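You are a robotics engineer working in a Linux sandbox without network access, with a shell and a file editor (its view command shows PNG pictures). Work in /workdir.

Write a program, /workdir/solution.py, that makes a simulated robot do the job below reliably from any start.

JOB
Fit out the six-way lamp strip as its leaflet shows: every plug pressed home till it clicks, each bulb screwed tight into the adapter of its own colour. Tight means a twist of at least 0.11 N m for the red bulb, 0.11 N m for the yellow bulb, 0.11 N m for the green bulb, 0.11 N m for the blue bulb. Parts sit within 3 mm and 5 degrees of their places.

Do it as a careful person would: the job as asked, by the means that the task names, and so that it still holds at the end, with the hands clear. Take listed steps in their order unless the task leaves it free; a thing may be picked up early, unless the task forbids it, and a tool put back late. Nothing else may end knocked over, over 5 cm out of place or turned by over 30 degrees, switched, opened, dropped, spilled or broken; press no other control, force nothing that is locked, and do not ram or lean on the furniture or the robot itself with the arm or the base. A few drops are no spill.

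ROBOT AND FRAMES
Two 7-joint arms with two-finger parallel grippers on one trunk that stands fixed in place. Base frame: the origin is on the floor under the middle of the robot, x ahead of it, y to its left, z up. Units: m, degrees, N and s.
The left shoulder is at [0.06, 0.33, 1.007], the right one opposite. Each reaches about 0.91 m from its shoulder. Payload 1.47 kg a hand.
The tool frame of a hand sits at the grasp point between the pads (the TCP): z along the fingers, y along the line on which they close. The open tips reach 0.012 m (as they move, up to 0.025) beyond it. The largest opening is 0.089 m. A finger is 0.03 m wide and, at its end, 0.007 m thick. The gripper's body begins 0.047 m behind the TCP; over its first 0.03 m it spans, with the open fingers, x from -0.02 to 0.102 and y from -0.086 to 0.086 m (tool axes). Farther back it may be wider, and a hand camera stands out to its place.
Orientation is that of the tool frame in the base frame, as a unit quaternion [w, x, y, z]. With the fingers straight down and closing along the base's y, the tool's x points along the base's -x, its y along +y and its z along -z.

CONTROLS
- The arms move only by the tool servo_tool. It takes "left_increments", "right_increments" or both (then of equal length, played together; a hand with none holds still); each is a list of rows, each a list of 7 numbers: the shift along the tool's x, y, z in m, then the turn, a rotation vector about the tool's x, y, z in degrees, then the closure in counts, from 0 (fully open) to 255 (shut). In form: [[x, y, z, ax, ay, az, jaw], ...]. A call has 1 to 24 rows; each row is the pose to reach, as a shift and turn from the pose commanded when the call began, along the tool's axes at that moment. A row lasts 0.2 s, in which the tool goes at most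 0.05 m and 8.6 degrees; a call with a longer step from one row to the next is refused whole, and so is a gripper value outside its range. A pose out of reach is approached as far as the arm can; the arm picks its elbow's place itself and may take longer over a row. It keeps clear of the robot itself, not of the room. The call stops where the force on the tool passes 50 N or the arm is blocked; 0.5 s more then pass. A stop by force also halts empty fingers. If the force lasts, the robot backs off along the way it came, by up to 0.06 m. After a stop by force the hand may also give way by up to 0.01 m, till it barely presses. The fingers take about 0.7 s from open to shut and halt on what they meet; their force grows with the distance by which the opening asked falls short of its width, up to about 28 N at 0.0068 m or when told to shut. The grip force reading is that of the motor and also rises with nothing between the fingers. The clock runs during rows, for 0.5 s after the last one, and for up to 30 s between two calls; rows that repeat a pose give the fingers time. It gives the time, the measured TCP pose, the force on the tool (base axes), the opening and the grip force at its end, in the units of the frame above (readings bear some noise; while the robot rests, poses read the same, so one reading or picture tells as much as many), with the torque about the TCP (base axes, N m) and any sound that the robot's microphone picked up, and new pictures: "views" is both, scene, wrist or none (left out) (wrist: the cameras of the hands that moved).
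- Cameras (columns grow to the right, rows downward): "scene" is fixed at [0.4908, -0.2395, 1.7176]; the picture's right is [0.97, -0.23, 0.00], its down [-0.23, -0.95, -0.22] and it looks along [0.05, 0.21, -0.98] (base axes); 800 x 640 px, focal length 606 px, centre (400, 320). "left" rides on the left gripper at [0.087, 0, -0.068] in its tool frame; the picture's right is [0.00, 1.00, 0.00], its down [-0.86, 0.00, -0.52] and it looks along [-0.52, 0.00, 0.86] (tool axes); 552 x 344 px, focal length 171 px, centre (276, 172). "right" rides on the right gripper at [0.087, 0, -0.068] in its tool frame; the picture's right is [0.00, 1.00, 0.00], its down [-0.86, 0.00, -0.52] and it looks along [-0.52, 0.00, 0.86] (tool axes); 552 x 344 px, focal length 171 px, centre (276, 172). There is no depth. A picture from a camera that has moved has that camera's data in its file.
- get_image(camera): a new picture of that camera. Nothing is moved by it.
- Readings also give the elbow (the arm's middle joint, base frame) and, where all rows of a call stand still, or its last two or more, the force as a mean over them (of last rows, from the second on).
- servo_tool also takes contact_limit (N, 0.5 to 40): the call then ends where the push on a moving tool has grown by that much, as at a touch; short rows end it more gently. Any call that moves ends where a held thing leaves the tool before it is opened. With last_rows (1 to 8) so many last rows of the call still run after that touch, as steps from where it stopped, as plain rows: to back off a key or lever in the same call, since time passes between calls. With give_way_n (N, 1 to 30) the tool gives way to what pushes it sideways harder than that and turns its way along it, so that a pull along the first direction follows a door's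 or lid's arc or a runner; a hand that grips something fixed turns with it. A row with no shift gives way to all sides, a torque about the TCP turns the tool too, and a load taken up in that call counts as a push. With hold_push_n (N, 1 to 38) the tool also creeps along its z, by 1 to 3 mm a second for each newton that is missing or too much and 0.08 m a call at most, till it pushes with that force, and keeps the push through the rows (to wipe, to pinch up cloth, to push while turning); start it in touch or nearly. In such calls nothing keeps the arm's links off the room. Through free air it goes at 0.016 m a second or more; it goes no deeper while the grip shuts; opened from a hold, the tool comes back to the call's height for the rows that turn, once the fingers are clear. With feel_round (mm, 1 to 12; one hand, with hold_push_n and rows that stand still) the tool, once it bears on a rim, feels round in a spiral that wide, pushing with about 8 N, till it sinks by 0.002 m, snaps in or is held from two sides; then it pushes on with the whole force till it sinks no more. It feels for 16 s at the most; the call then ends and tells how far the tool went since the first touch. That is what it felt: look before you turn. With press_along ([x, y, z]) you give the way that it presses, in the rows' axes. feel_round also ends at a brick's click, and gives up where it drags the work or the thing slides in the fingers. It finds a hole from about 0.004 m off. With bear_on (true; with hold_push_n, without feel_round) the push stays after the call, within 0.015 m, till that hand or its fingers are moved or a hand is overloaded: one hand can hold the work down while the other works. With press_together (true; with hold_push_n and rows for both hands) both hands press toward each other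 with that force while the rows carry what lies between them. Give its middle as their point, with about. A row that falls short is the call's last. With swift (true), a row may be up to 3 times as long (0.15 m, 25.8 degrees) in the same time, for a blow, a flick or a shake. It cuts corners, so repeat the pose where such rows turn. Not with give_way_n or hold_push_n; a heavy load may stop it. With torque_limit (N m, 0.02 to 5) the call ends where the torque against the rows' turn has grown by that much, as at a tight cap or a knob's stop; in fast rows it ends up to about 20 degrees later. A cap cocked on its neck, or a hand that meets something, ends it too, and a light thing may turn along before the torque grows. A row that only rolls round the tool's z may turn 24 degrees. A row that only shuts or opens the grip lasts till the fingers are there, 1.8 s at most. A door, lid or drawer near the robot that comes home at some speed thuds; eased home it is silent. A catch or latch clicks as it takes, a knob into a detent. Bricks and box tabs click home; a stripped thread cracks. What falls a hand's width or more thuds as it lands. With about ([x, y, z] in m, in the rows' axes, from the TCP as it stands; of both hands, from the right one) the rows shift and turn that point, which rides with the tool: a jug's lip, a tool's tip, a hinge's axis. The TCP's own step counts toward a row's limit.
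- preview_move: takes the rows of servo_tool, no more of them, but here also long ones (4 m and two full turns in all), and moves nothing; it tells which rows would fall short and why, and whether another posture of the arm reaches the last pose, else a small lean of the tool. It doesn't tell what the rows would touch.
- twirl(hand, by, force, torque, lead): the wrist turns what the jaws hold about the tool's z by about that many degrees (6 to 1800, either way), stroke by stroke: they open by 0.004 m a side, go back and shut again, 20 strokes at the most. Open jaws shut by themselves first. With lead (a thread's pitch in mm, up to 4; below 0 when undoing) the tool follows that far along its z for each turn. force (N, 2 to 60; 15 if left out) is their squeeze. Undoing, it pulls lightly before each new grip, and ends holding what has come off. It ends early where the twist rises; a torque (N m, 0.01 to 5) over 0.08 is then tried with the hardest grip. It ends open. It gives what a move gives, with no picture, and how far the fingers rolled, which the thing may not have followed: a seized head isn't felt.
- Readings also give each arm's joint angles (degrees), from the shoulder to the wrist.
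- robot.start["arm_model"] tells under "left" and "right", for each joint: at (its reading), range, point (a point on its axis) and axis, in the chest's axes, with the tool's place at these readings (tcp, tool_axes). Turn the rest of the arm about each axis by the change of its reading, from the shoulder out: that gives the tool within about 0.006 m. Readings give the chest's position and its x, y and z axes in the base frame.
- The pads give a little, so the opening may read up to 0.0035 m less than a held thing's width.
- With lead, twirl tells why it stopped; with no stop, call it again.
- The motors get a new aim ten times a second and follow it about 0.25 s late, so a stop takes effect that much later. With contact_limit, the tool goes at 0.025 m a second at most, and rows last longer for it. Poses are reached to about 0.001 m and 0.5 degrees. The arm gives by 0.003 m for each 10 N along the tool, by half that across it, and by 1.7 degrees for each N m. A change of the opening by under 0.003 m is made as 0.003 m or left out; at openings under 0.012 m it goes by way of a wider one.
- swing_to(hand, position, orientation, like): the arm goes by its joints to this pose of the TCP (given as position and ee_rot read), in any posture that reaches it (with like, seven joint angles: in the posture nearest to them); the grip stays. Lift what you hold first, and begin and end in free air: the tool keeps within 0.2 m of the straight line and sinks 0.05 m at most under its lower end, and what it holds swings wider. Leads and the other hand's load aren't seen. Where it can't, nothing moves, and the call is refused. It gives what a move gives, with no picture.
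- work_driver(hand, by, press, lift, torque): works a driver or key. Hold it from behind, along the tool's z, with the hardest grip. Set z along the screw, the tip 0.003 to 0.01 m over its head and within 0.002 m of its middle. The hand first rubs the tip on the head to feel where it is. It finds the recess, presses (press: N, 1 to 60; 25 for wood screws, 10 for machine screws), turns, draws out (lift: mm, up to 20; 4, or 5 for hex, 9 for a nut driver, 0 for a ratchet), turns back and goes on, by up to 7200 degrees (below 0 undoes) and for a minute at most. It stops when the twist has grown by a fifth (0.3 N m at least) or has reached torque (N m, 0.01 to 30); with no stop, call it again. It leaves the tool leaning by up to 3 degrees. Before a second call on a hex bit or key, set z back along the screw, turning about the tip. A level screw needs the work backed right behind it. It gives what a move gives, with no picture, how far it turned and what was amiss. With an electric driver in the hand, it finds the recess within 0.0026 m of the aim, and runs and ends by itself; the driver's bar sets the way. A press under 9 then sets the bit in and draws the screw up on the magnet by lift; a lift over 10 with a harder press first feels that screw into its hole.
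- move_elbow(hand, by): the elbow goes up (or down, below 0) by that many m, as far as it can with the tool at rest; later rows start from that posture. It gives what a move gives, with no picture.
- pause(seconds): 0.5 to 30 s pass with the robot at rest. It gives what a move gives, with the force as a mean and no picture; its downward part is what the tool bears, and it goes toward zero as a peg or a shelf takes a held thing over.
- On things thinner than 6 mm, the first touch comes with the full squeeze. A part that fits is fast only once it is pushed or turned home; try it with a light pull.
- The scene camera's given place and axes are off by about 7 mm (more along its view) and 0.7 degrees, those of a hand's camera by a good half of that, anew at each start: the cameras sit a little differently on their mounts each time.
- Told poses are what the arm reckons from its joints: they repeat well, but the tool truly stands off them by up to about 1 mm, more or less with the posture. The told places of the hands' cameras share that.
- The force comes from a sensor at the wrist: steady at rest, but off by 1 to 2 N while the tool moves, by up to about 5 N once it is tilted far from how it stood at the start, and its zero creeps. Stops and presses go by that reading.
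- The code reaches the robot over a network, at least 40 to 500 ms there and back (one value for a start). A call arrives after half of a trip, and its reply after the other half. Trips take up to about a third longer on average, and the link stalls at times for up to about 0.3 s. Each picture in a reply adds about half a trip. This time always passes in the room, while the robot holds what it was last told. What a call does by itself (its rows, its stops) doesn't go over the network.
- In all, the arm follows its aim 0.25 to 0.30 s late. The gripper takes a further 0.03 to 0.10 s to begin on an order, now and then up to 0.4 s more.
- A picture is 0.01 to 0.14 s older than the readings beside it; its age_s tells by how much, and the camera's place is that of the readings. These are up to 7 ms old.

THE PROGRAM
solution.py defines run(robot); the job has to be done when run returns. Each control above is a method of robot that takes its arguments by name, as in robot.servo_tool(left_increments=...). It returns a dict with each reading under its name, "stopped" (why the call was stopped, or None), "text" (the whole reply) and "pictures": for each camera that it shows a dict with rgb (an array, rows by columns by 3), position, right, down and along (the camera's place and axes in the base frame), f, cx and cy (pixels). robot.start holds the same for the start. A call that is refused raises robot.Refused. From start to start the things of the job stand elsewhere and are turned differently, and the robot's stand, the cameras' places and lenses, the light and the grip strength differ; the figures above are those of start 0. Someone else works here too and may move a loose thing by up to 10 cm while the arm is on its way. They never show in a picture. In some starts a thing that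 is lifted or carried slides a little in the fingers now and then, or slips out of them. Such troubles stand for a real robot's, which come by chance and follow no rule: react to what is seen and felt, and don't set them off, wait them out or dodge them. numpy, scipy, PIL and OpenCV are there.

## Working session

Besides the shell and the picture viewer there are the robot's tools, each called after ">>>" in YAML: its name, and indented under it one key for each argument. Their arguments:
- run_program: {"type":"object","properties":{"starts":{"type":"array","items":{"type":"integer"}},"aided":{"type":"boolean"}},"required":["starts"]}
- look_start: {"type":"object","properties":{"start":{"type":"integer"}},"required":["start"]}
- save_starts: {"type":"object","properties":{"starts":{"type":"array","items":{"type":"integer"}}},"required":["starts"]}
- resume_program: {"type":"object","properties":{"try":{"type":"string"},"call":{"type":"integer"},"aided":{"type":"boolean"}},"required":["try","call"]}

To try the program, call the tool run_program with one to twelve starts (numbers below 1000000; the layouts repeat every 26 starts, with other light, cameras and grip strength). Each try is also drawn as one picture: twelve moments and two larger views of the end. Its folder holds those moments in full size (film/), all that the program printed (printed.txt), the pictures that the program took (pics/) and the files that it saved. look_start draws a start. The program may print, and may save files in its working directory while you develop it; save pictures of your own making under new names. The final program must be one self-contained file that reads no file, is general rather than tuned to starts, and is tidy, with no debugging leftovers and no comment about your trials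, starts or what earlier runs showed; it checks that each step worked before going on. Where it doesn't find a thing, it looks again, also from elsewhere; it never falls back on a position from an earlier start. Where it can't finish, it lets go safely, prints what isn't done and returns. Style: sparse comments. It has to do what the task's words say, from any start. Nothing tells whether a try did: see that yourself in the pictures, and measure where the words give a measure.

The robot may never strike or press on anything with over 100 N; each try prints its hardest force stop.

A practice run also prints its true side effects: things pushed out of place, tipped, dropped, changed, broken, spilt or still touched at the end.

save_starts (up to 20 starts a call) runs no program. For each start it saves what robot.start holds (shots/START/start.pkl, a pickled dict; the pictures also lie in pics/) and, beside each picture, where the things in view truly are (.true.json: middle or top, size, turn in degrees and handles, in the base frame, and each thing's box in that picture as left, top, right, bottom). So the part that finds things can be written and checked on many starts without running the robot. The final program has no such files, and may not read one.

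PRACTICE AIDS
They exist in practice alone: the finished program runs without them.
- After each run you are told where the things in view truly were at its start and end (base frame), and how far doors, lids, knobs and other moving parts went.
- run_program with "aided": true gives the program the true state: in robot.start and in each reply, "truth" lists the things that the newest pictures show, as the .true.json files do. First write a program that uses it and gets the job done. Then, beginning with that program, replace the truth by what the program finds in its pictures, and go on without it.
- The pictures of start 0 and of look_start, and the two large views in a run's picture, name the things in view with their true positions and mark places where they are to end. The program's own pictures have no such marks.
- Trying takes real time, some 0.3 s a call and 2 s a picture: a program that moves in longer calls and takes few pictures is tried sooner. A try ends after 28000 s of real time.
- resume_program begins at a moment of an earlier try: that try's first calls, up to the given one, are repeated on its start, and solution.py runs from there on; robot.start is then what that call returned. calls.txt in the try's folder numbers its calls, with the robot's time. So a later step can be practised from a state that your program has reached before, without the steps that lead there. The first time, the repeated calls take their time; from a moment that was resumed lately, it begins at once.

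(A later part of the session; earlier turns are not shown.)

```bash
cd /workdir && cat src/e_arm.py src/f_hand.py src/g_plan.py
```

```text
# ---------------------------------------------------------------- arms

# Balls round the links at zero angles: the joint they follow, ahead of and above the shoulder, radius.
LINK_BALLS = np.array([(0, 0, -0.2, 0.065), (0, 0, -0.1, 0.065), (0, 0, 0, 0.075), (2, 0, 0.1, 0.065),
                       (2, 0, 0.2, 0.06), (3, 0.05, 0.29, 0.075), (4, -0.01, 0.36, 0.055), (4, -0.025, 0.44, 0.05),
                       (5, -0.025, 0.52, 0.055), (5, -0.025, 0.61, 0.07), (6, -0.1, 0.62, 0.05),
                       (6, -0.1, 0.68, 0.047), (7, -0.1, 0.76, 0.06), (7, -0.1, 0.84, 0.055), (7, -0.19, 0.8, 0.035)])
ARM_BALLS = 12


class Chain:
    """The kinematics of one arm, for many postures at once."""

    def __init__(self, start, hand):
        model = start["arm_model"][hand]
        chest = Pose(start["chest position"], np.transpose(start["chest axes"]))
        self.at = np.radians(model["at"])
        self.low, self.high = np.radians(model["range"]).T
        self.pivots, self.axes = chest.at(model["point"]), unit(model["axis"]) @ chest.R.T
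        self.end = chest @ Pose(model["tcp"], Rotation.from_matrix(np.transpose(model["tool_axes"])).as_matrix())
        self.crosses = np.cross(np.eye(3), self.axes[:, None])
        self.shoulder, self.random = self.pivots[1], np.random.default_rng(0)
        self.owners, self.radii = LINK_BALLS[:, 0].astype(int), LINK_BALLS[:, 3]
        R, t = (a[0, self.owners] for a in self.links(np.zeros((1, 7))))
        self.centres = np.einsum("kij,ki->kj", R, self.shoulder + LINK_BALLS[:, 1:3] @ [EX, EZ] - t)

    def links(self, q):
        R, t = np.zeros((len(q), 8, 3, 3)), np.zeros((len(q), 8, 3))
        R[:, 0] = np.eye(3)
        for i, (K, pivot) in enumerate(zip(self.crosses, self.pivots)):
            by = (q[:, i] - self.at[i])[:, None, None]
            R[:, i + 1] = R[:, i] @ (np.eye(3) + np.sin(by) * K + (1 - np.cos(by)) * (K @ K))
            t[:, i + 1] = t[:, i] + (R[:, i] - R[:, i + 1]) @ pivot
        return R, t

    def tool(self, q):
        """Place, axes and Jacobian of the tool. A shift of 0.25 m counts like a turn of one radian."""
        R, t = self.links(q)
        p = R[:, 7] @ self.end.p + t[:, 7]
        axes, pivots = (np.einsum("nkij,kj->nki", R[:, :7], v) for v in (self.axes, self.pivots))
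        return p, R[:, 7] @ self.end.R, np.concatenate([4 * np.cross(axes, p[:, None] - pivots - t[:, :7]), axes], 2)

    def balls(self, q):
        R, t = (a[:, self.owners] for a in self.links(q))
        return np.einsum("nkij,kj->nki", R, self.centres) + t

    def solve(self, p, R, q, rounds=30):
        """Postures near q that reach p and, unless it is None, R; and which of them do."""
        for _ in range(rounds):
            at, axes, J = self.tool(q)
            error = 4 * (p - at)
            if R is not None:
                M = R @ axes.transpose(0, 2, 1)
                sine = (M[:, [2, 0, 1], [1, 2, 0]] - M[:, [1, 2, 0], [2, 0, 1]]) / 2
                angle = np.arctan2(np.linalg.norm(sine, axis=1), (np.trace(M, axis1=1, axis2=2) - 1) / 2)
                error = np.c_[error, unit(sine) * angle[:, None]]
            J = J[..., :error.shape[1]]
            step = (J @ np.linalg.solve(J.transpose(0, 2, 1) @ J + 0.002 * np.eye(J.shape[2]), error[..., None]))[..., 0]
            q = np.clip(q + step / np.maximum(1, np.abs(step).max(1, keepdims=True) / 0.5),
                        self.low + 0.1, self.high - 0.1)
        return q, np.linalg.norm(error, axis=1) < 0.003

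    def room(self, q, solids):
        """How far the links stay from the solids, and the hand and wrist from the arm's own root."""
        balls = self.balls(q)
        own = np.linalg.norm(balls[:, 9:, None] - balls[:, None, :5], axis=3) - self.radii[9:, None] - self.radii[:5]
        return np.minimum(own.min((1, 2)) - 0.018, clearance(balls[:, 3:ARM_BALLS], self.radii[3:ARM_BALLS], solids, 0.03))

    def strain(self, q):
        """A cost for postures near the joints' ends, near a singularity, or with the elbow swung out."""
        slack = np.minimum(q - self.low, self.high - q)
        ease = np.linalg.svd(self.tool(q)[2], compute_uv=False)[:, -1]
        return (12 * (np.maximum(0.5 - slack, 0) ** 2).sum(1) + 60 * np.maximum(0.3 - ease, 0) ** 2
                + 0.4 * q[:, 2] ** 2)

    def postures(self, stations, near, solids, seeds=12):
        """For stations (hover pose, working pose, further poses): postures at the hover pose and their costs."""
        hover, work, *further = ([np.repeat([getattr(pose, k) for pose in poses], seeds, 0) for k in "pR"]
                                 for poses in zip(*stations))
        out = work[0] - self.shoulder
        q = self.random.uniform([-0.5, -0.2, -0.7, 1, -2.6, -1, -2.7], [0.5, 0.8, 0.7, 2.2, 2.6, 1.8, 2.7], (len(out), 7))
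        q[:, 0] += np.arctan2(out[:, 1], out[:, 0]) * np.sign(self.axes[0, 2])
        q[1::2, 4] /= 4
        q[::seeds] = near
        q, fine = self.solve(*work, q, 25)
        cost, room = self.strain(q), self.room(q, solids)
        for p, R in (*further, hover):
            moved, reached = self.solve(p, R, q, 8)
            fine &= reached
            change = np.abs(moved - q).max(1) - np.linalg.norm(R - work[1], axis=(1, 2))
            cost = np.maximum(cost, self.strain(moved) + 3 * np.maximum(change - 0.5, 0))
            room = np.minimum(room, self.room(moved, solids))
        cost = np.where(fine & (room > 0.004), cost + 2 * shortfall(room, 0.025), np.inf)
        return moved.reshape(-1, seeds, 7), cost.reshape(-1, seeds)

    def passable(self, first, last, body, solids, margin, ceiling, stride):
        q = np.linspace(first, last, 3 + int(np.abs(last - first).max() / 0.06))
        p, R, _ = self.tool(q)
        stray = np.linalg.norm(np.cross(p - p[0], unit(p[-1] - p[0])), axis=1).max()
        return (np.abs(last - first).max() < stride and stray < (0.15 if np.isinf(ceiling) else 0.05)
                and p[:, 2].max() < ceiling and p[:, 2].min() > p[[0, -1], 2].min() - 0.035
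                and self.room(q, solids).min() > min(0.004, self.room(q[:1], solids)[0] - 0.002)
                and body.room(p, R, solids, 0.02).min() > margin)

    def route(self, first, last, body, solids, keep_low, stride=np.inf, least_rise=0.0):
        """Postures to swing through from first to last, as few and as low as can be, or None."""
        p, R, _ = self.tool(np.array([first, last]))
        room = body.room(p, R, solids, 0.02).min()
        margin = min(0.012, room - 0.3 * abs(room) - 0.1 * MM)
        count = 3 + int(max(np.abs(last - first).max() / 0.45, np.linalg.norm(p[1] - p[0]) / 0.1))
        out = (p - self.shoulder) * [1, 1, 0]
        bow = np.linspace(*np.linalg.norm(out, axis=1), count)[:, None] * heading(np.linspace(*map(bearing, out), count))
        for rise, bend in product(least_rise + np.array([0, 0.03, 0.06, 0.1, 0.16, 0.24, 0.32]), (0.3, 1, -0.4)):
            line = (1 - bend) * np.linspace(*p, count) + bend * (self.shoulder + bow)
            line[:, 2] = np.maximum(np.linspace(*p[:, 2], count), p[:, 2].min() + rise)
            ends = self.solve(line[[0, -1]], R, np.array([first, last]), 12)[0]
            path = np.vstack([first, self.solve(line, None, np.linspace(*ends, count), 12)[0], last])
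            ceiling, hops = line[:, 2].max() + 0.04 if keep_low else np.inf, [0]
            while hops[-1] is not None and hops[-1] < len(path) - 1:
                hops.append(next((k for k in range(len(path) - 1, hops[-1], -1) if self.passable(
                    path[hops[-1]], path[k], body, solids, margin, ceiling, stride)), None))
            if hops[-1] is not None:
                return path[hops[1:]]
        return None


def effort(first, last):
    change = np.abs(last - first)
    return 0.15 * change.max(-1) + 0.05 * change.sum(-1) + 0.25 * change[..., 4]
class Setback(Exception):
    """A step did not work; the job looks again and goes on."""


class NoWay(Setback):
    pass


class Hand:
    def __init__(self, robot, name, readings):
        self.robot, self.name, self.readings = robot, name, readings
        self.chain = Chain(robot.start, name)
        self.aim, self.jaw = self.pose, self.counts(self.gap)
        self.lens = self.pose.inverse() @ View(robot.start["pictures"][name], name).told
        self.part = self.load = None
        self.parked = self.pressing = False

    def read(self, what):
        return np.array(self.readings[f"{self.name}_{what}"])

    @property
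    def pose(self):
        return Pose(self.read("position"), Rotation.from_quat(np.roll(self.read("ee_rot"), -1)).as_matrix())

    @property
    def q(self):
        return np.radians(self.read("joint angles"))

    @property
    def gap(self):
        return float(self.read("finger_gap"))

    @staticmethod
    def counts(gap):
        return float(np.clip(255 * (1 - gap / FULL_GAP), 0, 255))

    def call(self, control, goal=None, **arguments):
        """Run a control. True if it ran to its end and, given a goal, came there."""
        reply = getattr(self.robot, control)(**arguments)
        self.readings.update(reply)
        arrived = not reply["stopped"] and (goal is None or np.linalg.norm(self.pose.p - goal.p) < 0.005)
        self.aim = goal if arrived and goal else self.pose
        return arrived

    def follow(self, poses, **options):
        self.ease()
        steps = [self.aim.inverse() @ pose for pose in poses]
        rows = [[*s.p, *Rotation.from_matrix(s.R).as_rotvec(degrees=True), self.jaw] for s in steps]
        return self.call("servo_tool", poses[-1], views="none",
                         **{f"{self.name}_increments": np.array(rows).tolist()}, **options)

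    def move(self, goal, step=0.03, **options):
        self.ease()
        shift, twist = goal.p - self.aim.p, Rotation.from_matrix(goal.R @ self.aim.R.T).as_rotvec()
        count = int(min(24, 1 + max(np.linalg.norm(shift) / step, np.linalg.norm(twist) / 0.13)))
        return self.follow([Pose(self.aim.p + t * shift, spin(t * twist) @ self.aim.R)
                            for t in np.arange(1, count + 1) / count], **options)

    def press(self, force, angles, **options):
        """Push along the load's axis while turning it clockwise about that axis."""
        down = -self.load.pose.z
        rows = [[0, 0, 0, *(down * a), self.jaw] for a in angles]
        self.pressing = self.call("servo_tool", views="none", about=self.load.centre.tolist(), hold_push_n=force,
                                  press_along=down.tolist(), **{f"{self.name}_increments": np.array(rows).tolist()},
                                  **options)
        return self.pressing

    def ease(self):
        """Take back a push, which else lingers in the commanded pose."""
        if self.pressing:
            self.press(1, [0] * (4 + int(np.linalg.norm(self.read("force")) / 4)), give_way_n=1)
            self.pressing = False

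    def heard(self, sound):
        return any(line.startswith("heard") and sound in line for line in self.readings["text"].splitlines())

    def rise(self, by):
        self.ease()
        return self.move(self.aim.shifted(by * EZ), 0.02)

    def set_gap(self, gap):
        self.ease()
        if abs(self.counts(gap) - self.jaw) > 1:
            self.jaw = self.counts(gap)
            self.follow([self.aim])

    def swing(self, q):
        p, R, _ = self.chain.tool(q[None])
        self.ease()
        self.parked = False
        if not self.call("swing_to", Pose(p[0], R[0]), hand=self.name, position=p[0].tolist(),
                         orientation=np.roll(Rotation.from_matrix(R[0]).as_quat(), 1).tolist(),
                         like=np.degrees(q).tolist()):
            raise Setback("the arm was held up")

    def look(self, mount):
        picture = self.robot.get_image(camera=self.name)["pictures"][self.name]
        return View(picture, self.name, mount, self.lens.inverse(), self.gap)
# ---------------------------------------------------------------- planning

# A slant is the angle between the fingers and the part's axis; below zero the camera is on the foot's side.
TOP_SLANTS = (0, 12, -12, 24, -24, 36, -36)
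SIDE_SLANTS = (58, 66, 74, 50, 82, -50, -66, -78)
ANY_SLANTS = (90, -90, 78, -78, 102, -102, 66, -66, 114, -114, 54, -54, 126, -126)
APPROACH, LIFT, ENOUGH_ROOM = 0.05, 0.04, 0.006


def room_at(body, tools, solids, advances):
    p, R = np.array([t.p for t in tools]), np.array([t.R for t in tools])
    return np.min([body.room(p + by * R[:, :, 2], R, solids, ENOUGH_ROOM) for by in advances], 0)


def holds(part, slants):
    """Ways to hold a part: its pose in the tool frame, and a cost."""
    shape, tip = part.shape, tip_reach(2 * part.shape.radius)
    for slant in slants:
        axis = turn(EY, -slant) @ -EZ
        for k, height in enumerate(shape.holds):
            for depth, risk in ((0.0105, 0), (0.0065, 0.4), (0.003, 1.6)):
                cost = 0.25 * k + risk + 0.008 * abs(abs(slant) - abs(slants[0]))
                yield along((tip - depth) * EZ - height * axis, axis, EY), cost


def grasps(part, inside, solids):
    """Clear tool poses that give this hold: (cost, tool, opening, roll about the part's axis)."""
    frame = part.pose if part.upright else along(part.pose.p, part.pose.z, np.cross(EZ, part.pose.z))
    tools = {roll: frame @ level(0, 0, 0, roll) @ inside.inverse() for roll in range(0, 360, 15 if part.upright else 10)}
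    tools = {roll: tool for roll, tool in tools.items() if tool.z[2] < -0.6 and abs(tool.R[2, 1]) < 0.66}
    best = {}
    for play in (0.006, 0.004, 0.0025) if tools else ():
        opening = 2 * (part.shape.radius + play)
        growth = tip_reach(2 * part.shape.radius) - tip_reach(opening)
        room = np.minimum(room_at(gripper(opening), tools.values(), solids, (growth, -0.02)), play)
        for (roll, tool), r in zip(tools.items(), room):
            cost = 4 * shortfall(r, ENOUGH_ROOM) + 1.5 * tool.R[2, 1] ** 2
            if r > 0.0005 and cost < best.get(roll, [np.inf])[0]:
                best[roll] = (cost, tool, opening, roll)
    return sorted(best.values(), key=lambda g: g[0])


class Goal:
    """Places for a part. keyed: it fits only as given or half a turn on; sweep: how far it must turn there."""

    def __init__(self, sites, slants, entry, keyed=False, sweep=0):
        self.sites, self.slants, self.entry, self.keyed, self.sweep = sites, slants, entry, keyed, sweep

    def seats(self, part, inside, solids):
        """Clear tool poses that put the part there: (cost, tool, the part's pose, its roll)."""
        body, seats = gripper(2 * part.shape.radius + 0.007, fine=False), []
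        for site in self.sites:
            ways = [(site @ level(0, 0, 0, roll), roll) for roll in range(0, 360, 15)]
            ways = [(pose @ inside.inverse(), pose, roll) for pose, roll in ways]
            if site.z[2] < 0.9:
                ways = [min(ways, key=lambda w: w[0].z[2])]
            room = room_at(body, [w[0] for w in ways], solids, [0])
            room = np.min([np.roll(room, k) for k in range(-(self.sweep // 15), self.sweep // 15 + 1)], 0)
            seats += [(3 * shortfall(r, ENOUGH_ROOM), *way) for r, way in zip(room, ways) if r > 0.0005]
        return seats

    def station(self, tool, site):
        """The hover pose, then the poses that the arm has to reach."""
        return [tool.shifted(self.entry * EZ), tool] + [about(site.p, site.z, k * self.sweep) @ tool
                                                        for k in (-1, 1) if self.sweep]


def within_reach(hand, options, count):
    """The best few options, judged also by how far out the wrist is."""
    spans = [np.linalg.norm(o[1].at(-0.247 * EZ) - hand.chain.shoulder) for o in options]
    ranked = sorted((o[0] + 12 * max(span - 0.62, 0.36 - span, 0) + 0.3 * o[1].z[:2] @ unit(hand.chain.shoulder - o[1].p)[:2], k)
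                    for k, (o, span) in enumerate(zip(options, spans)) if 0.2 < span < 0.725)
    return [options[k] for _, k in ranked[:count]]


class Plan:
    def __init__(self, cost, hand, part, tool, opening, posture, goal):
        self.cost, self.hand, self.part, self.goal = cost, hand, part, goal
        self.tool, self.opening, self.posture = tool, opening, posture


def plan_move(part, goal, hands, solids, luck):
    """The cheapest way to take a part that also lets the same hand put it at the goal, or None."""
    ways = []
    for inside, cost in holds(part, goal.slants):
        picks = grasps(part, inside, solids)
        if picks:
            ways.append((cost + picks[0][0] + luck(), cost, inside, picks))
    best = None
    for least, cost, inside, picks in sorted(ways, key=lambda w: w[0]):
        if best and best.cost < least + 0.8:
            break
        seats = goal.seats(part, inside, solids)
        for hand in hands:
            near_seats, near_picks = within_reach(hand, seats, 16), within_reach(hand, picks, 24 if part.upright else 3)
            if not (near_seats and near_picks):
                continue
            q_pick, pick_cost = hand.chain.postures([(g[1] @ Pose(-APPROACH * EZ), g[1]) for g in near_picks], hand.q, solids)
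            q_seat, seat_cost = hand.chain.postures([goal.station(*s[1:3]) for s in near_seats], hand.q, solids)
            pick_cost += np.array([[g[0] + luck()] for g in near_picks]) + 0.3 * effort(hand.q, q_pick)
            seat_cost += np.array([[s[0]] for s in near_seats])
            carry = np.array([[np.linalg.norm(g[1].p - s[1].p) + (np.inf if goal.keyed and (g[3] - s[3]) % 180 else 0)
                               for s in near_seats] for g in near_picks])
            total = pick_cost + (seat_cost + carry[:, None, :, None] + effort(q_pick[:, :, None, None], q_seat)).min((2, 3))
            i, k = np.unravel_index(total.argmin(), total.shape)
            whole = total[i, k] + least - picks[0][0] + 0.5 * hand.parked
            if whole < (best.cost if best else np.inf):
                best = Plan(whole, hand, part, *near_picks[i][1:3], q_pick[i, k], goal)
    return best
```

```bash
cd /workdir && cat src/h_cell.py src/i_handling.py src/j_job.py
```

```text
# ---------------------------------------------------------------- looking and moving about

DOWN = np.diag([-1.0, 1, -1])


class Cell:
    """The robot, and what it knows of the bench and the parts."""

    def __init__(self, robot, parts):
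        self.robot, self.parts = robot, parts
        self.readings = dict(robot.start)
        self.hands = [Hand(robot, name, self.readings) for name in ("left", "right")]
        self.mounts = {camera: np.zeros(6) for camera in ("left", "right", "scene")}
        self.bench, self.fitted = None, []
        self.views, self.gauge_views = [], []
        self.random = np.random.default_rng(0)

    def others(self, part=None):
        return [p for p in self.parts if p.pose and p is not part]

    def scenery(self, part=None):
        return self.bench.fixtures() + self.others(part)

    def obstacles(self, part=None):
        columns = [Box(Pose(hand.chain.shoulder), np.array([-0.07, -0.07, -0.27]), np.array([0.07, 0.07, -0.08]))
                   for hand in self.hands]
        if not self.bench:
            return columns
        pins = [box for p in self.others(part) if not p.upright for box in p.pin_boxes()]
        return self.scenery(part) + pins + self.bench.surroundings() + columns

    def take_turn(self, hand):
        """Only one arm is over the bench at a time."""
        for other in self.hands:
            if other is not hand:
                self.park(other)

    def go(self, hand, posture):
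        body = Body(hand.gap, hand.load)
        for stride, rise in ((np.inf, 0), (1.0, 0), (0.7, 0.08)):
            route = hand.chain.route(hand.q, posture, body, self.obstacles(), bool(hand.load), stride, rise)
            if route is None:
                break
            with suppress(self.robot.Refused):
                for hop in route:
                    hand.swing(hop)
                return
        raise NoWay("no clear way for the arm")

    def go_to_any(self, hand, poses, costs=0.0, then=None):
        poses = list(poses)
        q, cost = hand.chain.postures([(pose, pose) for pose in poses], hand.q, self.obstacles())
        cost += effort(hand.q, q) + np.reshape(costs, (-1, 1)) + (0 if then is None else effort(q, then))
        for k in np.argsort(cost, axis=None)[:5]:
            if np.isfinite(cost.flat[k]):
                with suppress(NoWay):
                    return self.go(hand, q.reshape(-1, 7)[k])
        raise NoWay("out of the arm's reach")

    def park(self, hand):
        if not hand.parked:
            side = np.sign(hand.chain.shoulder[1])
            spot = hand.chain.shoulder + 0.33 * heading(88 * side) + 0.09 * EZ
            self.go_to_any(hand, [Pose(spot, turn(EZ, 88 * side + by) @ DOWN) for by in range(-120, 121, 60)])
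            hand.parked = True

    def aim_camera(self, hand, target, spots, then=None):
        """Bring the hand's camera to one of the spots, with the target in view above the fingers."""
        sight = hand.lens.R @ unit([0, -0.25, 1])
        held = along(hand.lens.p, sight).inverse()
        poses = [along(spot, target - spot) @ level(0, 0, 0, roll) @ held for spot in spots for roll in range(0, 360, 30)]
        room = Body(hand.gap).room([p.p for p in poses], [p.R for p in poses], self.obstacles(), 0.02)
        clear = np.flatnonzero(room > 0.012)
        if not len(clear):
            raise Setback("no room for the camera")
        self.take_turn(hand)
        self.go_to_any(hand, [poses[k] for k in clear], 0.25 * (clear // 12), then)

    def look(self, hand):
        view = hand.look(self.mounts[hand.name])
        held = [hand.load.moved(view.tool @ hand.load.pose)] if hand.load else []
        fit_bench([view], self.bench, self.mounts, self.others() + held, reaches=(4, 3, 2, 1.5, 1.5), free="arm")
        if view.matches < 15:
            view.place(self.mounts[hand.name])
        self.views = self.views[-3:] + [view]
        return view

    def overview(self):
        for hand in self.hands:
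            self.park(hand)
        return View(self.robot.get_image(camera="scene")["pictures"]["scene"], "scene", self.mounts["scene"])

    def set_up(self):
        for hand in self.hands:
            hand.jaw = 0.0
            hand.rise(max(hand.chain.shoulder[2] + 0.08 - hand.pose.p[2], 0))
        for _ in range(3):
            scene = self.overview()
            bench = find_bench(scene)
            if bench:
                break
        else:
            raise Setback("the rack and the strip are not in sight")
        self.bench, self.gauge_views = bench, [scene]
        self.gauge(min(self.hands, key=lambda hand: np.linalg.norm(hand.chain.shoulder - bench.rack.p)))
        self.recognise(self.gauge_views, self.parts)

    def gauge(self, hand):
        """Fit the bench and the cameras' mounts to pictures of the bench between the wide open fingers."""
        if any(view.camera == hand.name for view in self.gauge_views):
            return
        hand.set_gap(FULL_GAP)
        views = []
        for x in sorted((-0.1, 0.1), key=lambda x: np.linalg.norm(self.bench.rack.at([x, 0, 0]) - hand.pose.p)):
            target = self.bench.rack.at([x, 0.07, 0])
            inward = unit((hand.chain.shoulder - target) * [1, 1, 0])
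            self.aim_camera(hand, target, [target + 0.24 * EZ + back * inward for back in (0.02, 0.08, 0.14)])
            views.append(hand.look(self.mounts[hand.name]))
        bench = shift_bench(views, self.bench) if len(self.gauge_views) == 1 else self.bench
        bench, mounts = fit_bench(views, bench, self.mounts, self.others(), reaches=(9, 7, 5, 3, 2, 1.5))
        if sum(view.matches for view in views) < 100:
            raise Setback("the hand's camera does not make out the bench")
        self.gauge_views += views
        fit_bench(self.gauge_views[:1], bench, mounts, free="mounts", reaches=(24, 18, 14, 10, 7, 5, 3, 2))
        self.bench, self.mounts = fit_bench(self.gauge_views, bench, mounts, self.others(), reaches=(14, 9, 6, 4, 3, 2, 1.5, 1.5))
        self.views = views

    def sites(self, part):
        """Where a part can stand."""
        rack, strip = self.bench.rack, self.bench.strip
        if part.shape.pins:
            return ([rack @ Pose(p) for p in (*HOLES, *SLOTS)]
                    + [strip @ level(*(p - depth * EZ), SOCKET_TURN) for p in SOCKETS for depth in (-0.002, SOCKET_DEPTH)])
        return ([rack @ Pose(p - BULB_SINK * EZ) for p in HOLES]
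                + [p.pose @ Pose(BULB_SEAT * EZ) for p in self.fitted if p.kind == "adapter"])

    def recognise(self, views, wanted):
        """Place the wanted parts by these pictures, the surest first, no two in one spot."""
        settled = [p for p in self.others() if p not in wanted]
        solids, options = self.bench.fixtures() + settled, {}
        for part in wanted:
            if part.name not in options:
                found = [c for view in views for c in candidates(view, part, self.bench, settled, self.sites(part))[:4]]
                options[part.name] = found if len(views) == 1 else [refine(views, c, solids) for c in found]
        before = {part: part.pose for part in wanted}
        for part in wanted:
            part.pose = None
        for found in sorted((c for found in options.values() for c in found), key=lambda c: -c.score):
            free = [p for p in wanted if p.name == found.name and not p.pose]
            if free and found.score > 0.45 and all(np.linalg.norm(p.centre - found.centre) > 0.033 for p in self.others()):
                part = min(free, key=lambda p: np.linalg.norm(before[p].p - found.pose.p) if before[p] else 1)
                old, part.pose = before[part], found.pose
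                if old and np.linalg.norm(old.p - found.pose.p) < 0.006 and old.z @ found.pose.z > 0.98:
                    part.pose = along(found.pose.p, found.pose.z, old.R[:, 0])

    def survey(self):
        """Find all loose parts anew: from above, and those still missing with the hands' cameras."""
        self.views = []
        self.recognise([self.overview()], [p for p in self.parts if p not in self.fitted])
        for x, y in ((-0.18, 0.0), (0.18, 0.0), (0.15, 0.2), (-0.15, 0.2)):
            missing = [p for p in self.parts if not p.pose]
            target = self.bench.rack.at([x, y, 0])
            hand = min(self.hands, key=lambda hand: np.linalg.norm(hand.chain.shoulder - target))
            if missing:
                self.gauge(hand)
                inward = unit((hand.chain.shoulder - target) * [1, 1, 0])
                self.aim_camera(hand, target, [target + 0.24 * EZ + back * inward for back in (0.02, 0.08, 0.14)])
                self.recognise([self.look(hand)], missing)

    def review(self, part):
        """Refit the part and its neighbours to the latest pictures; raise if one of them has gone."""
        for p in self.others():
            if p in self.fitted or np.linalg.norm(p.centre - part.centre) > 0.15:
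                continue
            solids = self.scenery(p)
            if in_sight(self.views[-1], p, solids) > (0.4 if p is part else 0.8):
                found = refine(self.views, p, solids)
                if not is_there(self.views[-1], found, solids):
                    raise Setback(f"the {p.name} is not where it was")
                p.pose = found.pose

    def inspect(self, hand, part, then):
        """Look closely at a lying part from both sides, which also shows how its pins are turned."""
        target = part.pose.at((0.015 if part.shape.pins else 0.04) * EZ)
        side, footward = unit(np.cross(EZ, part.pose.z)), -unit(part.pose.z * [1, 1, 0])
        inward = unit((hand.chain.shoulder - target) * [1, 1, 0])
        self.views = []
        for sign in sorted((-1, 1), key=lambda s: -s * side @ (hand.pose.p - target)):
            ways = [EZ + 0.35 * sign * side + 0.35 * part.shape.pins * footward + lean * inward for lean in (0, 0.3, 0.6)]
            spots = [target + far * unit(way) for way in ways for far in (0.14, 0.18)]
            self.aim_camera(hand, target, sorted(spots, key=lambda s: self.hidden(s, part)), then)
            self.look(hand)
        self.review(part)
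        if part.shape.pins:
            part.pose = pin_turn(self.views, part, self.scenery(part))[0]

    def hidden(self, eye, part):
        line = np.linspace(part.pose.at(part.shape.foot / 2 * EZ), eye, 20)
        return clearance(line, 0, self.scenery(part), 0.005) < 0.002
# ---------------------------------------------------------------- handling

def hole_goal(cell, part, slants=SIDE_SLANTS):
    sites = [cell.bench.rack @ Pose(p - (0 if part.shape.pins else BULB_SINK) * EZ) for p in HOLES]
    free = [s for s in sites if clearance(s.p + np.outer([0.02, 0.045], EZ), 0.026, cell.others(part), 0.01) > 0]
    return Goal(free, slants, entry=0.03)


def mouth_goal(cell, part, slants):
    adapter = next(p for p in cell.fitted if p.kind == "adapter" and p.colour == part.colour)
    return Goal([adapter.pose @ Pose(BULB_SEAT * EZ)], slants, entry=0.032)


def rest_goal(cell, part):
    """Places to lay a part down along the middle of the rack."""
    sites = [laid(part, cell.bench.rack.at([x, 0, part.shape.radius]), bearing(cell.bench.rack.R[:, 0]) + yaw)
             for x in (-0.14, -0.07, 0, 0.07, 0.14) for yaw in (0, 180)]
    axis = np.outer([-0.015, 0.02, 0.055], EZ)
    return Goal([s.pose for s in sites if clearance(s.pose.at(axis), 0.032, cell.others(part), 0.01) > 0],
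                ANY_SLANTS, entry=0.025)


def plan_for(cell, part, goal, hands=None):
    return plan_move(part, goal, hands or cell.hands, cell.obstacles(part), lambda: cell.random.uniform(0, part.tries))


def holding(hand, part):
    return -0.006 < hand.gap - 2 * part.shape.radius < 0.003


def centred(part, pose):
    """The pose in the tool frame once the jaws have drawn the part to their middle."""
    centre = pose.at(part.shape.grip * EZ) * [1, 0, 1]
    axis = unit(centre - pose.p if part.kind == "bulb" else pose.z * [1, 0, 1])
    return along(centre - part.shape.grip * axis, axis, pose.R[:, 0])


def secure(hand):
    """Whether the pads still bear on the load's full width."""
    x, _, z = hand.load.pose.at(np.outer(np.linspace(*hand.load.shape.waist, 20), EZ)).T
    return ((np.abs(x) < 0.013) & (z < tip_reach(hand.gap) + 0.001)).mean() > 0.12


def grasp(cell, plan):
    """Shut the fingers on the part where it is. Gives the arm's drift there."""
    hand, part = plan.hand, plan.part
    planned = part.moved(part.pose)
    cell.take_turn(hand)
    hand.set_gap(plan.opening)
    cell.go(hand, plan.posture)
    view = cell.look(hand)
    cell.review(part)
    swivel = Rotation.align_vectors([part.pose.z], [planned.pose.z])[0].as_matrix()
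    tool = Pose(part.centre + swivel @ (plan.tool.p - planned.centre), swivel @ plan.tool.R)
    if np.linalg.norm(tool.p - plan.tool.p) > 0.012:
        raise Setback(f"the {part.name} has moved")
    aim = view.drift.inverse() @ tool
    hand.follow([aim @ Pose(-back * EZ) for back in np.linspace(APPROACH - 0.004, 0, 11)] + [aim], contact_limit=6)
    if np.linalg.norm(hand.pose.p - aim.p) < 0.004:
        hand.set_gap(0)
    if hand.jaw < 255 or not holding(hand, part):
        hand.set_gap(plan.opening)
        hand.move(hand.aim @ Pose(-APPROACH * EZ), 0.01)
        raise Setback(f"the fingers did not get hold of the {part.name}")
    hand.part, hand.load = part, part.moved(centred(part, (view.drift @ hand.pose).inverse() @ part.pose))
    part.pose, cell.views = None, []
    return view.drift


def pick(cell, plan):
    hand, name = plan.hand, plan.part.name
    grasp(cell, plan)
    hand.rise(LIFT)
    check_load(cell, hand)
    if not secure(hand):
        put_down_here(cell, hand)
        raise Setback(f"the {name} was sliding out of the fingers")


def check_load(cell, hand):
    """Measure how the part sits in the hand. Gives the arm's drift."""
    if not holding(hand, hand.load):
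        raise Setback(f"the {hand.load.name} slipped from the fingers")
    view = cell.look(hand)
    seen = fit_load(view, hand.load)
    if seen.score > 0.35:
        hand.load.pose = seen.pose
    return view.drift


def bring(cell, hand, goal):
    """Bring the load above one of the goal's sites. Gives the pose it is to have there."""
    solids = cell.obstacles()
    seats = [s for s in goal.seats(hand.load, hand.load.pose, solids) if not goal.keyed or s[3] % 180 == 0]
    seats = within_reach(hand, seats, 30)
    if seats:
        q, cost = hand.chain.postures([goal.station(*s[1:3]) for s in seats], hand.q, solids)
        cost += effort(hand.q, q) + np.array([[s[0] + np.linalg.norm(s[1].p - hand.pose.p)] for s in seats])
        for i, k in zip(*np.unravel_index(np.argsort(cost, axis=None)[:5], cost.shape)):
            if np.isfinite(cost[i, k]):
                with suppress(NoWay):
                    cell.go(hand, q[i, k])
                    return seats[i][2]
    raise NoWay(f"no way to bring the {hand.load.name} to its place")


def carry(cell, hand, goal):
    """As bring, but again if the load shifts on the way. Also gives the arm's drift at the site."""
    for _ in range(3):
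        before = hand.load.moved(hand.load.pose)
        pose, drift = bring(cell, hand, goal), check_load(cell, hand)
        if angle_between(before.pose.z, hand.load.pose.z) < 8 and np.linalg.norm(before.centre - hand.load.centre) < 0.007:
            return pose, drift
    raise Setback(f"the {hand.load.name} keeps sliding in the fingers")


def lower(hand, seat, gently_at, last=-0.004):
    """Go down to the seat until something is felt, slowly near the given heights. Gives the height left."""
    hand.ease()
    height, poses = (hand.aim.p - seat.p)[2], []
    while not poses or height > last and len(poses) < 24:
        above = min([height - h - 0.0035 for h in gently_at if h - 0.004 < height] + [1])
        height -= np.clip(above, 0.0012, 0.005)
        poses.append(seat.shifted(height * EZ))
    hand.follow(poses, contact_limit=3)
    return (hand.pose.p - seat.p)[2]


def let_go(cell, hand, pose):
    shape = hand.load.shape
    hand.set_gap(2 * shape.radius + 0.007)
    hand.part.pose, hand.part, hand.load, cell.views = pose, None, None, []
    hand.rise(shape.top - shape.grip + 0.028)


def put_down_here(cell, hand):
    low = hand.aim.shifted((cell.bench.table + hand.load.shape.radius - hand.aim.at(hand.load.centre)[2]) * EZ)
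    for _ in range(3):
        if lower(hand, low, []) < 0 or hand.readings["stopped"]:
            break
    let_go(cell, hand, hand.pose @ hand.load.pose)


def lay_down(cell, hand, goal):
    pose, drift = carry(cell, hand, goal)
    lower(hand, drift.inverse() @ pose @ hand.load.pose.inverse(), [0], -0.006)
    let_go(cell, hand, pose)


def set_in(cell, hand, goal):
    """Stand the load in a hole, trying beside it where its foot catches on the rim. Gives its pose there."""
    pose, drift = carry(cell, hand, goal)
    seat = drift.inverse() @ pose @ hand.load.pose.inverse()
    outward = unit(np.cross(seat.R[:, 1], EZ))
    if hand.load.shape.pins:
        rim, pins = PIN_LENGTH, pose.R[:, 0]
        probes = [k * 2.4 * pins for k in (0, 1, -1, 2, -2)] + [k * outward for k in (4, -4, 7, -7)]
    else:
        rim, probes = BULB_SINK, [k * outward for k in (0, 4, -4, 9, -9)] + [k * seat.R[:, 1] for k in (3, -3)]
    for shift in probes:
        if lower(hand, seat.shifted(shift * MM), [rim, 0]) < 0.006:
            return pose
        hand.rise(max(0.004, seat.p[2] + rim + 0.003 - hand.pose.p[2]))
    hand.rise(0.01)
    raise Setback(f"the {hand.load.name} does not go in")


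def stand_up(cell, hand, goal):
    let_go(cell, hand, set_in(cell, hand, goal))


def plug_in(cell, hand, goal):
    pose, drift = carry(cell, hand, goal)
    home, load = drift.inverse() @ pose, hand.load

    def height():
        return (hand.pose @ load.pose).p[2] - home.p[2]

    for shift, span in ((0, 16), (1.8, 30), (-1.8, 30)):
        seat = home @ level(shift * MM, 0, 0, span) @ load.pose.inverse()
        hand.move(seat.shifted((PIN_LENGTH + 0.005) * EZ))
        floor = lower(hand, seat, [PIN_LENGTH, PIN_LENGTH - 0.004], PIN_LENGTH - 0.007)
        if floor > PIN_LENGTH - 0.0035:
            hand.press(5, np.linspace(0, 2 * span, min(span + 2, 24)), torque_limit=0.06, give_way_n=2)
            if height() > floor - 0.003 and hand.readings["stopped"]:
                hand.press(7, [0, 0], feel_round=3)
        if height() < max(floor - 0.003, PIN_LENGTH - 0.0035):
            break
        hand.rise(0.003)
    else:
        load.pose = load.pose @ level(0, 0, 0, 60)
        raise Setback(f"the pins of the {load.name} do not find their holes")
    for force in (26, 34):
        hand.press(force, [0] * 8, give_way_n=3)
        if hand.heard("snap"):
            break
    clicked = hand.heard("snap")
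    let_go(cell, hand, pose)
    return clicked
# ---------------------------------------------------------------- the job

# The leaflet's steps: kind, colour and the sockets (from the left) that the part may go in.
LEAFLET = [[("night light", "lilac", (1, 4))] * 2,
           [("adapter", "red", (0,)), ("adapter", "yellow", (2,)), ("adapter", "green", (3,)), ("adapter", "blue", (5,))],
           [("bulb", "red", (0,))], [("bulb", "yellow", (2,))], [("bulb", "green", (3,))], [("bulb", "blue", (5,))]]
MOST_SETBACKS = 6


def socket_goal(cell, part):
    homes = [cell.bench.strip @ level(*(SOCKETS[k] - SOCKET_DEPTH * EZ), SOCKET_TURN) for k in part.sockets]
    free = [h for h in homes if all(np.linalg.norm(h.p - p.pose.p) > 0.02 for p in cell.fitted)]
    return Goal(free, TOP_SLANTS, entry=0.042, keyed=True, sweep=30)


def next_move(cell, parts):
    """The plan and the action that bring one of the parts on."""
    for part in parts:
        if part.upright and (plan := plan_for(cell, part, socket_goal(cell, part))):
            return plan, plug_in
    moves = [(plan.cost + detour, plan, action) for part in parts if not part.upright
             for goal, action, detour in ((hole_goal, stand_up, 0), (rest_goal, lay_down, 2.5))
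             if (plan := plan_for(cell, part, goal(cell, part)))]
    if moves:
        return min(moves, key=lambda move: move[0])[1:]
    raise Setback("no way to take the part")


def advance(cell, parts):
    plan, action = next_move(cell, parts)
    hand, part = plan.hand, plan.part
    cell.gauge(hand)
    if not part.upright:
        cell.inspect(hand, part, plan.posture)
    plan, action = next_move(cell, [part])
    cell.gauge(plan.hand)
    pick(cell, plan)
    if action(cell, plan.hand, plan.goal):
        cell.fitted.append(part)


def recover(cell):
    for hand in cell.hands:
        if hand.load and holding(hand, hand.load):
            lay_down(cell, hand, rest_goal(cell, hand.load))
        hand.load = None
    cell.survey()


def kit():
    steps = [[Part(kind, colour) for kind, colour, _ in step] for step in LEAFLET]
    for step, entries in zip(steps, LEAFLET):
        for part, (_, _, sockets) in zip(step, entries):
            part.sockets = sockets
    return steps


def work(cell, steps):
    for step in steps:
        setbacks = 0
        while (pending := [p for p in step if p not in cell.fitted]) and setbacks < MOST_SETBACKS:
            try:
                if not any(p.pose for p in pending):
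                    raise Setback("part not found")
                advance(cell, [p for p in pending if p.pose])
            except Setback as setback:
                print(setback)
                setbacks += 1
                recover(cell)


def run(robot):
    steps = kit()
    cell = Cell(robot, sum(steps, []))
    cell.set_up()
    work(cell, steps)
```

```bash
cd /workdir && cat exp/dev.py exp/e9.py exp/e11.py exp/e8.py exp/off.py exp/pv.py lg.sh build.py; ls runs
```

```text
import pickle,time,os
np.set_printoptions(precision=1,suppress=True,linewidth=250)
class Proxy:
    def __init__(s,r,n=0): s.r=r; s.n=n; s.start=r.start; s.Refused=r.Refused; s.t=0; s.truth=None; s.log=open('log.txt','w'); s.pics=open('pics.pkl','wb')
    def __getattr__(s,k):
        def f(**a):
            try: o=getattr(s.r,k)(**a)
            except s.r.Refused as e: say('REFUSED',k,e); raise
            s.n+=1
            if k=='get_image': s.truth=o.get('truth'); s.pic=o['pictures'][a['camera']]; return o
            s.t=o['t']; h=a.get('hand') or [x for x in a if 'incr' in x][0].split('_')[0]
            ex=[l[:170].replace('the commanded pose is now the measured one','').replace('the force on the tool changed by as much as was asked','force') for l in o['text'].split('\n') if not l.startswith(('t:','left','right','chest'))]
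            opt={x:v for x,v in a.items() if x in('contact_limit','hold_push_n','torque_limit','feel_round','swift')}
            print('    ',s.n,o['t'],h[0],k[:5],len(a.get(h+'_increments',[])),*opt.items(),np.array(o[h+'_position'])*1e3,'g',round(o[h+'_finger_gap']*1e3,1),'F',o[h+'_force'],'T',o[h+'_wrist_torque'],np.rint(o[h+'_joint angles']).astype(int) if k=='swing_to' else '',*ex,file=s.log,flush=True)
            return o
        return f
PX=None
def say(*a):
    if PX: print(PX.n,round(PX.t),*a,file=PX.log,flush=True)
def tname(p): return 'dome night light' if p.kind=='night light' else f'{p.colour} bulb'+' adapter'*(p.kind=='adapter')
def err(p,pose=None):
    pose=pose or p.pose; m=pose.at(EZ*(p.shape.top+p.shape.foot)/2); T=[t for t in (PX.truth or []) if t['name']==tname(p)]
    s=f'{p.name} {m*1e3} tilt {angle_between(pose.z,EZ):.0f}'
    if not T: return s
    t=min(T,key=lambda t:np.linalg.norm(m-t['centre']))
    return s+f' ERR {(m-t["centre"])*1e3} tilt {t["tilt"]} yaw {t["yaw"]} pins {bearing(pose.R[:,0]):.0f}/{np.degrees(np.arcsin(pose.R[2,0])):.0f}'
def hook(owner,name,before=None,after=None):
    f=getattr(owner,name) if owner else globals()[name]
    def g(*a,**k):
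        if before: before(*a,**k)
        t=time.process_time()
        try: r=f(*a,**k)
        except Setback as e:
            if not hasattr(e,'told'): e.told=1; say('SETBACK',e)
            raise
        if after: after(r,time.process_time()-t,*a,**k)
        return r
    setattr(owner,name,g) if owner else globals().__setitem__(name,g)
def state(c): return dict(bench=c.bench,mounts=c.mounts,parts=[(p.pose,p.tries,p in c.fitted) for p in c.parts],gauged=[v.camera for v in c.gauge_views],hands=[(h.aim,h.jaw,h.load and (h.load.kind,h.load.colour,h.load.pose),h.parked,h.lens) for h in c.hands],held=[h.part and c.parts.index(h.part) for h in c.hands])
def plain(x):
    if isinstance(x,Pose): return {'P':(x.p,x.R)}
    if isinstance(x,Bench): return {'B':(plain(x.rack),plain(x.strip))}
    if isinstance(x,dict): return {k:plain(v) for k,v in x.items()}
    if isinstance(x,(list,tuple)): return [plain(v) for v in x]
    return x
def unplain(x):
    if isinstance(x,dict): return Pose(*x['P']) if 'P' in x else Bench(*map(unplain,x['B'])) if 'B' in x else {k:unplain(v) for k,v in x.items()}
    return [unplain(v) for v in x] if isinstance(x,list) else x
def keep(c,v): pickle.dump(dict(n=PX.n,pic=PX.pic,cam=v.camera,gap=v.gap,truth=PX.truth,state=plain(state(c))),PX.pics); PX.pics.flush()
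def checkpoint(c,*a,**k):
    pickle.dump((plain(state(c)),c.readings|{'pictures':{}},[{k:plain(x) for k,x in v.__dict__.items() if k not in('screens','masks')}|{'rgb':v.rgb.astype(np.float16)} for v in c.gauge_views] if not os.path.exists('g%d'%len(c.gauge_views)) else None),open(f'cp{PX.n}.pkl','wb')); open('g%d'%len(c.gauge_views),'a').write(f'{PX.n} '); say('== checkpoint')
def restore(c,folder,n):
    st,rd,gv=pickle.load(open(f'{folder}/cp{n}.pkl','rb')); st=unplain(st)
    gv=gv or pickle.load(open(f'{folder}/cp%s.pkl'%open(f'{folder}/g%d'%len(st['gauged'])).read().split()[0],'rb'))[2]
    c.bench,c.mounts=st['bench'],st['mounts']; c.readings.update(rd)
    for d in gv:
        v=View.__new__(View); v.__dict__.update(unplain(d)); v.rgb=v.rgb.astype(np.float32); v.masks={}; v.glare=np.float32(getattr(v,'glare',0*v.rgb[...,0])); v.screens=gripper_boxes(v.tool,v.gap,False) if v.tool else []; c.gauge_views.append(v)
    for p,(pose,tries,f) in zip(c.parts,st['parts']):
        p.pose,p.tries=pose,tries
        if f: c.fitted.append(p)
    for h,(aim,jaw,load,parked,lens) in zip(c.hands,st['hands']): h.aim,h.jaw,h.load,h.parked,h.lens=aim,jaw,load and Part(*load),parked,lens
    for h,k in zip(c.hands,st.get('held',[None,None])): h.part=None if k is None else c.parts[k]
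def slant(pl): z=pl.tool.R.T@pl.part.pose.z; return round(np.degrees(np.arctan2(z[0],-z[2])))
def install():
    hook(Cell,'look',after=lambda v,t,c,h:(keep(c,v),say(' look',v.matches,'drift',(v.drift.at(v.tool.at([0,0,.06]))-v.tool.at([0,0,.06]))*1e3)))
    hook(Cell,'overview',after=lambda v,t,c:keep(c,v))
    hook(Cell,'gauge',after=lambda r,t,c,h:t>.05 and say('gauge',h.name,c.bench.rack.p*1e3,round(bearing(c.bench.rack.R[:,0]),2),c.bench.rack.local(c.bench.strip.p)*1e3,c.mounts[h.name]*1e3,[v.matches for v in c.gauge_views],f'{t:.1f}s'))
    hook(Cell,'recognise',after=lambda r,t,c,v,w:[say('  found',err(p) if p.pose else p.name+' MISSING') for p in w]+[say(f'  {t:.1f}s')])
    hook(Cell,'review',after=lambda r,t,c,p:say(' review',err(p)))
    hook(Cell,'inspect',after=lambda r,t,c,h,p,q:say(' inspect',err(p)))
    hook(Cell,'go'); hook(Cell,'survey')
    hook(None,'next_move',after=lambda r,t,c,p:say('plan',r[1].__name__,r[0].part.name,r[0].hand.name,'cost %.2f'%r[0].cost,'slant',slant(r[0]),'roll %.0f'%np.degrees(np.arcsin(r[0].tool.R[2,1])),'open %.0f'%(r[0].opening*1e3),f'{t:.1f}s'))
    hook(None,'check_load',after=lambda v,t,c,h:say(' load',h.load.centre*1e3,h.load.pose.z*57.3,err(h.load,v@c.views[-1].tool@h.load.pose)))
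    hook(None,'lower',after=lambda r,t,*a:say(' lower -> %.1f'%(r*1e3)))
    hook(None,'advance',before=checkpoint)
real_run=run
def run(robot):
    global PX
    install()
    if RESUME:
        robot.start['pictures']=pickle.load(open('/workdir/shots/0/start.pkl','rb'))['pictures']
        st,rd,_=pickle.load(open('/workdir/runs/%s/cp%d.pkl'%RESUME,'rb')); robot.start.update({k:v for k,v in rd.items() if k not in robot.start})
        PX=Proxy(robot,RESUME[1]); steps=kit(); cell=Cell(PX,sum(steps,[])); restore(cell,'/workdir/runs/'+RESUME[0],RESUME[1]); ONWARD(cell,steps)
    else:
        PX=Proxy(robot); FROM_START(PX)
RESUME=None; FROM_START=real_run; ONWARD=work
class Halt(BaseException): pass
def recover(cell): checkpoint(cell); raise Halt()
def ONWARD(cell,steps):
    try: work(cell,steps[:2]); checkpoint(cell)
    except Halt: pass
def FROM_START(r):
    steps=kit(); cell=Cell(r,sum(steps,[])); cell.set_up(); ONWARD(cell,steps)
RESUME=('015_start5',125)
def ONWARD(cell,steps):
    p=cell.parts[6]
    plan=plan_for(cell,p,mouth_goal(cell,p,(-66,-58,-74,-82,-50))); hand=plan.hand
    cell.inspect(hand,p,plan.posture)
    plan=plan_for(cell,p,mouth_goal(cell,p,(-66,-58,-74,-82,-50))); say('plan',slant(plan))
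    pick(cell,plan); stand_up(cell,hand,plan.goal); checkpoint(cell)
    g=mouth_goal(cell,p,TOP_SLANTS); g.sweep=45
    plan=plan_for(cell,p,g); say('plan',slant(plan),plan.hand.name)
    grasp(cell,plan); checkpoint(cell); hand=plan.hand
    hand.press(3,[0]*4)
    for k in range(3): hand.press(3,np.arange(1,6)*6,torque_limit=0.08)
class Halt(BaseException): pass
def recover(cell): checkpoint(cell); raise Halt()
def ONWARD(cell,steps):
    try: work(cell,steps[:1]); checkpoint(cell)
    except Halt: pass
RESUME=('012_start0',11)
import sys,json,pickle,time,os; sys.path.insert(0,'/workdir')
exec(open('/workdir/lib.py').read()); exec(open('/workdir/exp/dev.py').read())
from PIL import Image
from mont import mont
class Fake:
    Refused=KeyError
    def __init__(s,st): s.start=st
def load(folder,n):
    k=int(folder.split('start')[1]); st=pickle.load(open(f'/workdir/shots/{k if k<32 else k%26}/start.pkl','rb'))
    steps=kit(); c=Cell(Fake(st),sum(steps,[])); restore(c,'/workdir/runs/'+folder,n); return c,steps
def show(pl): return f'{pl.hand.name[0]} c{pl.cost:.1f} sl{slant(pl)} ro{np.degrees(np.arcsin(pl.tool.R[2,1])):.0f} op{pl.opening*1e3:.0f}' if pl else 'NONE'
def pics(folder):
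    f=open(f'/workdir/runs/{folder}/pics.pkl','rb'); out=[]
    while True:
        try: out.append(pickle.load(f))
        except EOFError: return out
_st=pickle.load(open('/workdir/shots/0/start.pkl','rb')); LENS=Hand(Fake(_st),'left',_st).lens
def rec(r):
    S=unplain(r['state']); v=View(r['pic'],r['cam'],S['mounts'][r['cam']],LENS.inverse() if r['cam']!='scene' else None,r['gap'])
    parts=[p.moved(x[0]) for p,x in zip(sum(kit(),[]),S['parts']) if x[0]]; L=None
    if v.tool:
        fit_bench([v],S['bench'],S['mounts'],parts,reaches=(4,3,2,1.5,1.5),free='arm')
        L=S['hands'][r['cam']=='right'][2]; L=L and Part(*L)
    return v,S,parts,L
# usage: pv.py folder:n[,n..] ...  -> tmp/a.png with believed outlines
from off import *
ims=[]
for a in sys.argv[1:]:
    f,ns=a.split(':'); ns=[int(x) for x in ns.split(',')]
    st=pickle.load(open('/workdir/shots/0/start.pkl','rb')); lens=Hand(Fake(st),'left',st).lens
    for r in pics(f):
        if r['n'] in ns:
            S=unplain(r['state']); v=View(r['pic'],r['cam'],S['mounts'][r['cam']],lens.inverse() if r['cam']!='scene' else None,r['gap'])
            parts=[p.moved(x[0]) for p,x in zip(sum(kit(),[]),S['parts']) if x[0]]
            if v.tool:
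                fit_bench([v],S['bench'],S['mounts'],parts,reaches=(4,3,2,1.5,1.5),free='arm')
                L=S['hands'][r['cam']=='right'][2]
                if L: parts.append(Part(L[0],L[1],v.drift@v.tool@L[2]))
            im=np.array(r['pic']['rgb']).copy(); k=1.4 if v.tool else 1; im=cv2.resize(im,None,fx=k,fy=k,interpolation=cv2.INTER_CUBIC)
            for p in parts:
                pts=p.pose.at(p.shape.outline(p.pose.local(v.pose.p))[0])
                if p.shape.pins: pts=np.vstack([pts,p.pose.at([[s*PIN_SPREAD,0,-h] for s in(-1,1) for h in(.004,.011,.018)])])
                for q in (v.project(pts)+.5)*k-.5:
                    if np.abs(q).max()<3000: cv2.circle(im,tuple(np.rint(q).astype(int).tolist()),0,(255,0,255),-1)
            cv2.putText(im,f'{f} {r["n"]}',(5,15),0,.5,(255,255,0)); ims.append(im)
Image.fromarray(mont(ims,min(2,len(ims)))).save('/workdir/tmp/a.png')
#!/bin/bash
# terse log: plans, setbacks, odd calls
for d in "$@"; do echo "## $d"; grep -E "plan |SETBACK|REFUSED|MISSING|heard|NOTE" $d/log.txt | sed -E 's/\[[^]]*\] g/g/; s/ T \[[^]]*\]//; s/cost /c/; s/slant /sl/; s/roll /ro/; s/open /op/' | cut -c1-150 | awk '{k=$3 $4 $5 $6 $7; if(k!=l||$3!="plan")print; l=k}'; done
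import glob,sys
parts=sorted(glob.glob('/workdir/src/[a-y]_*.py'))
txt='\n\n'.join(open(p).read().rstrip()+'\n' for p in parts)
open('/workdir/lib.py','w').write(txt)
extra=''.join('\n\n'+open(p).read() for p in sys.argv[1:])
open('/workdir/solution.py','w').write(txt+extra)
003_start21
004_start0
005_start0
006_start0
007_start0
008_start0
009_start0
010_start0
011_start0
012_start0
013_start1
013_start2
013_start3
013_start4
013_start5
013_start6
014_start0
015_start0
015_start1
015_start3
015_start5
016_start3
017_start3
018_start5
```

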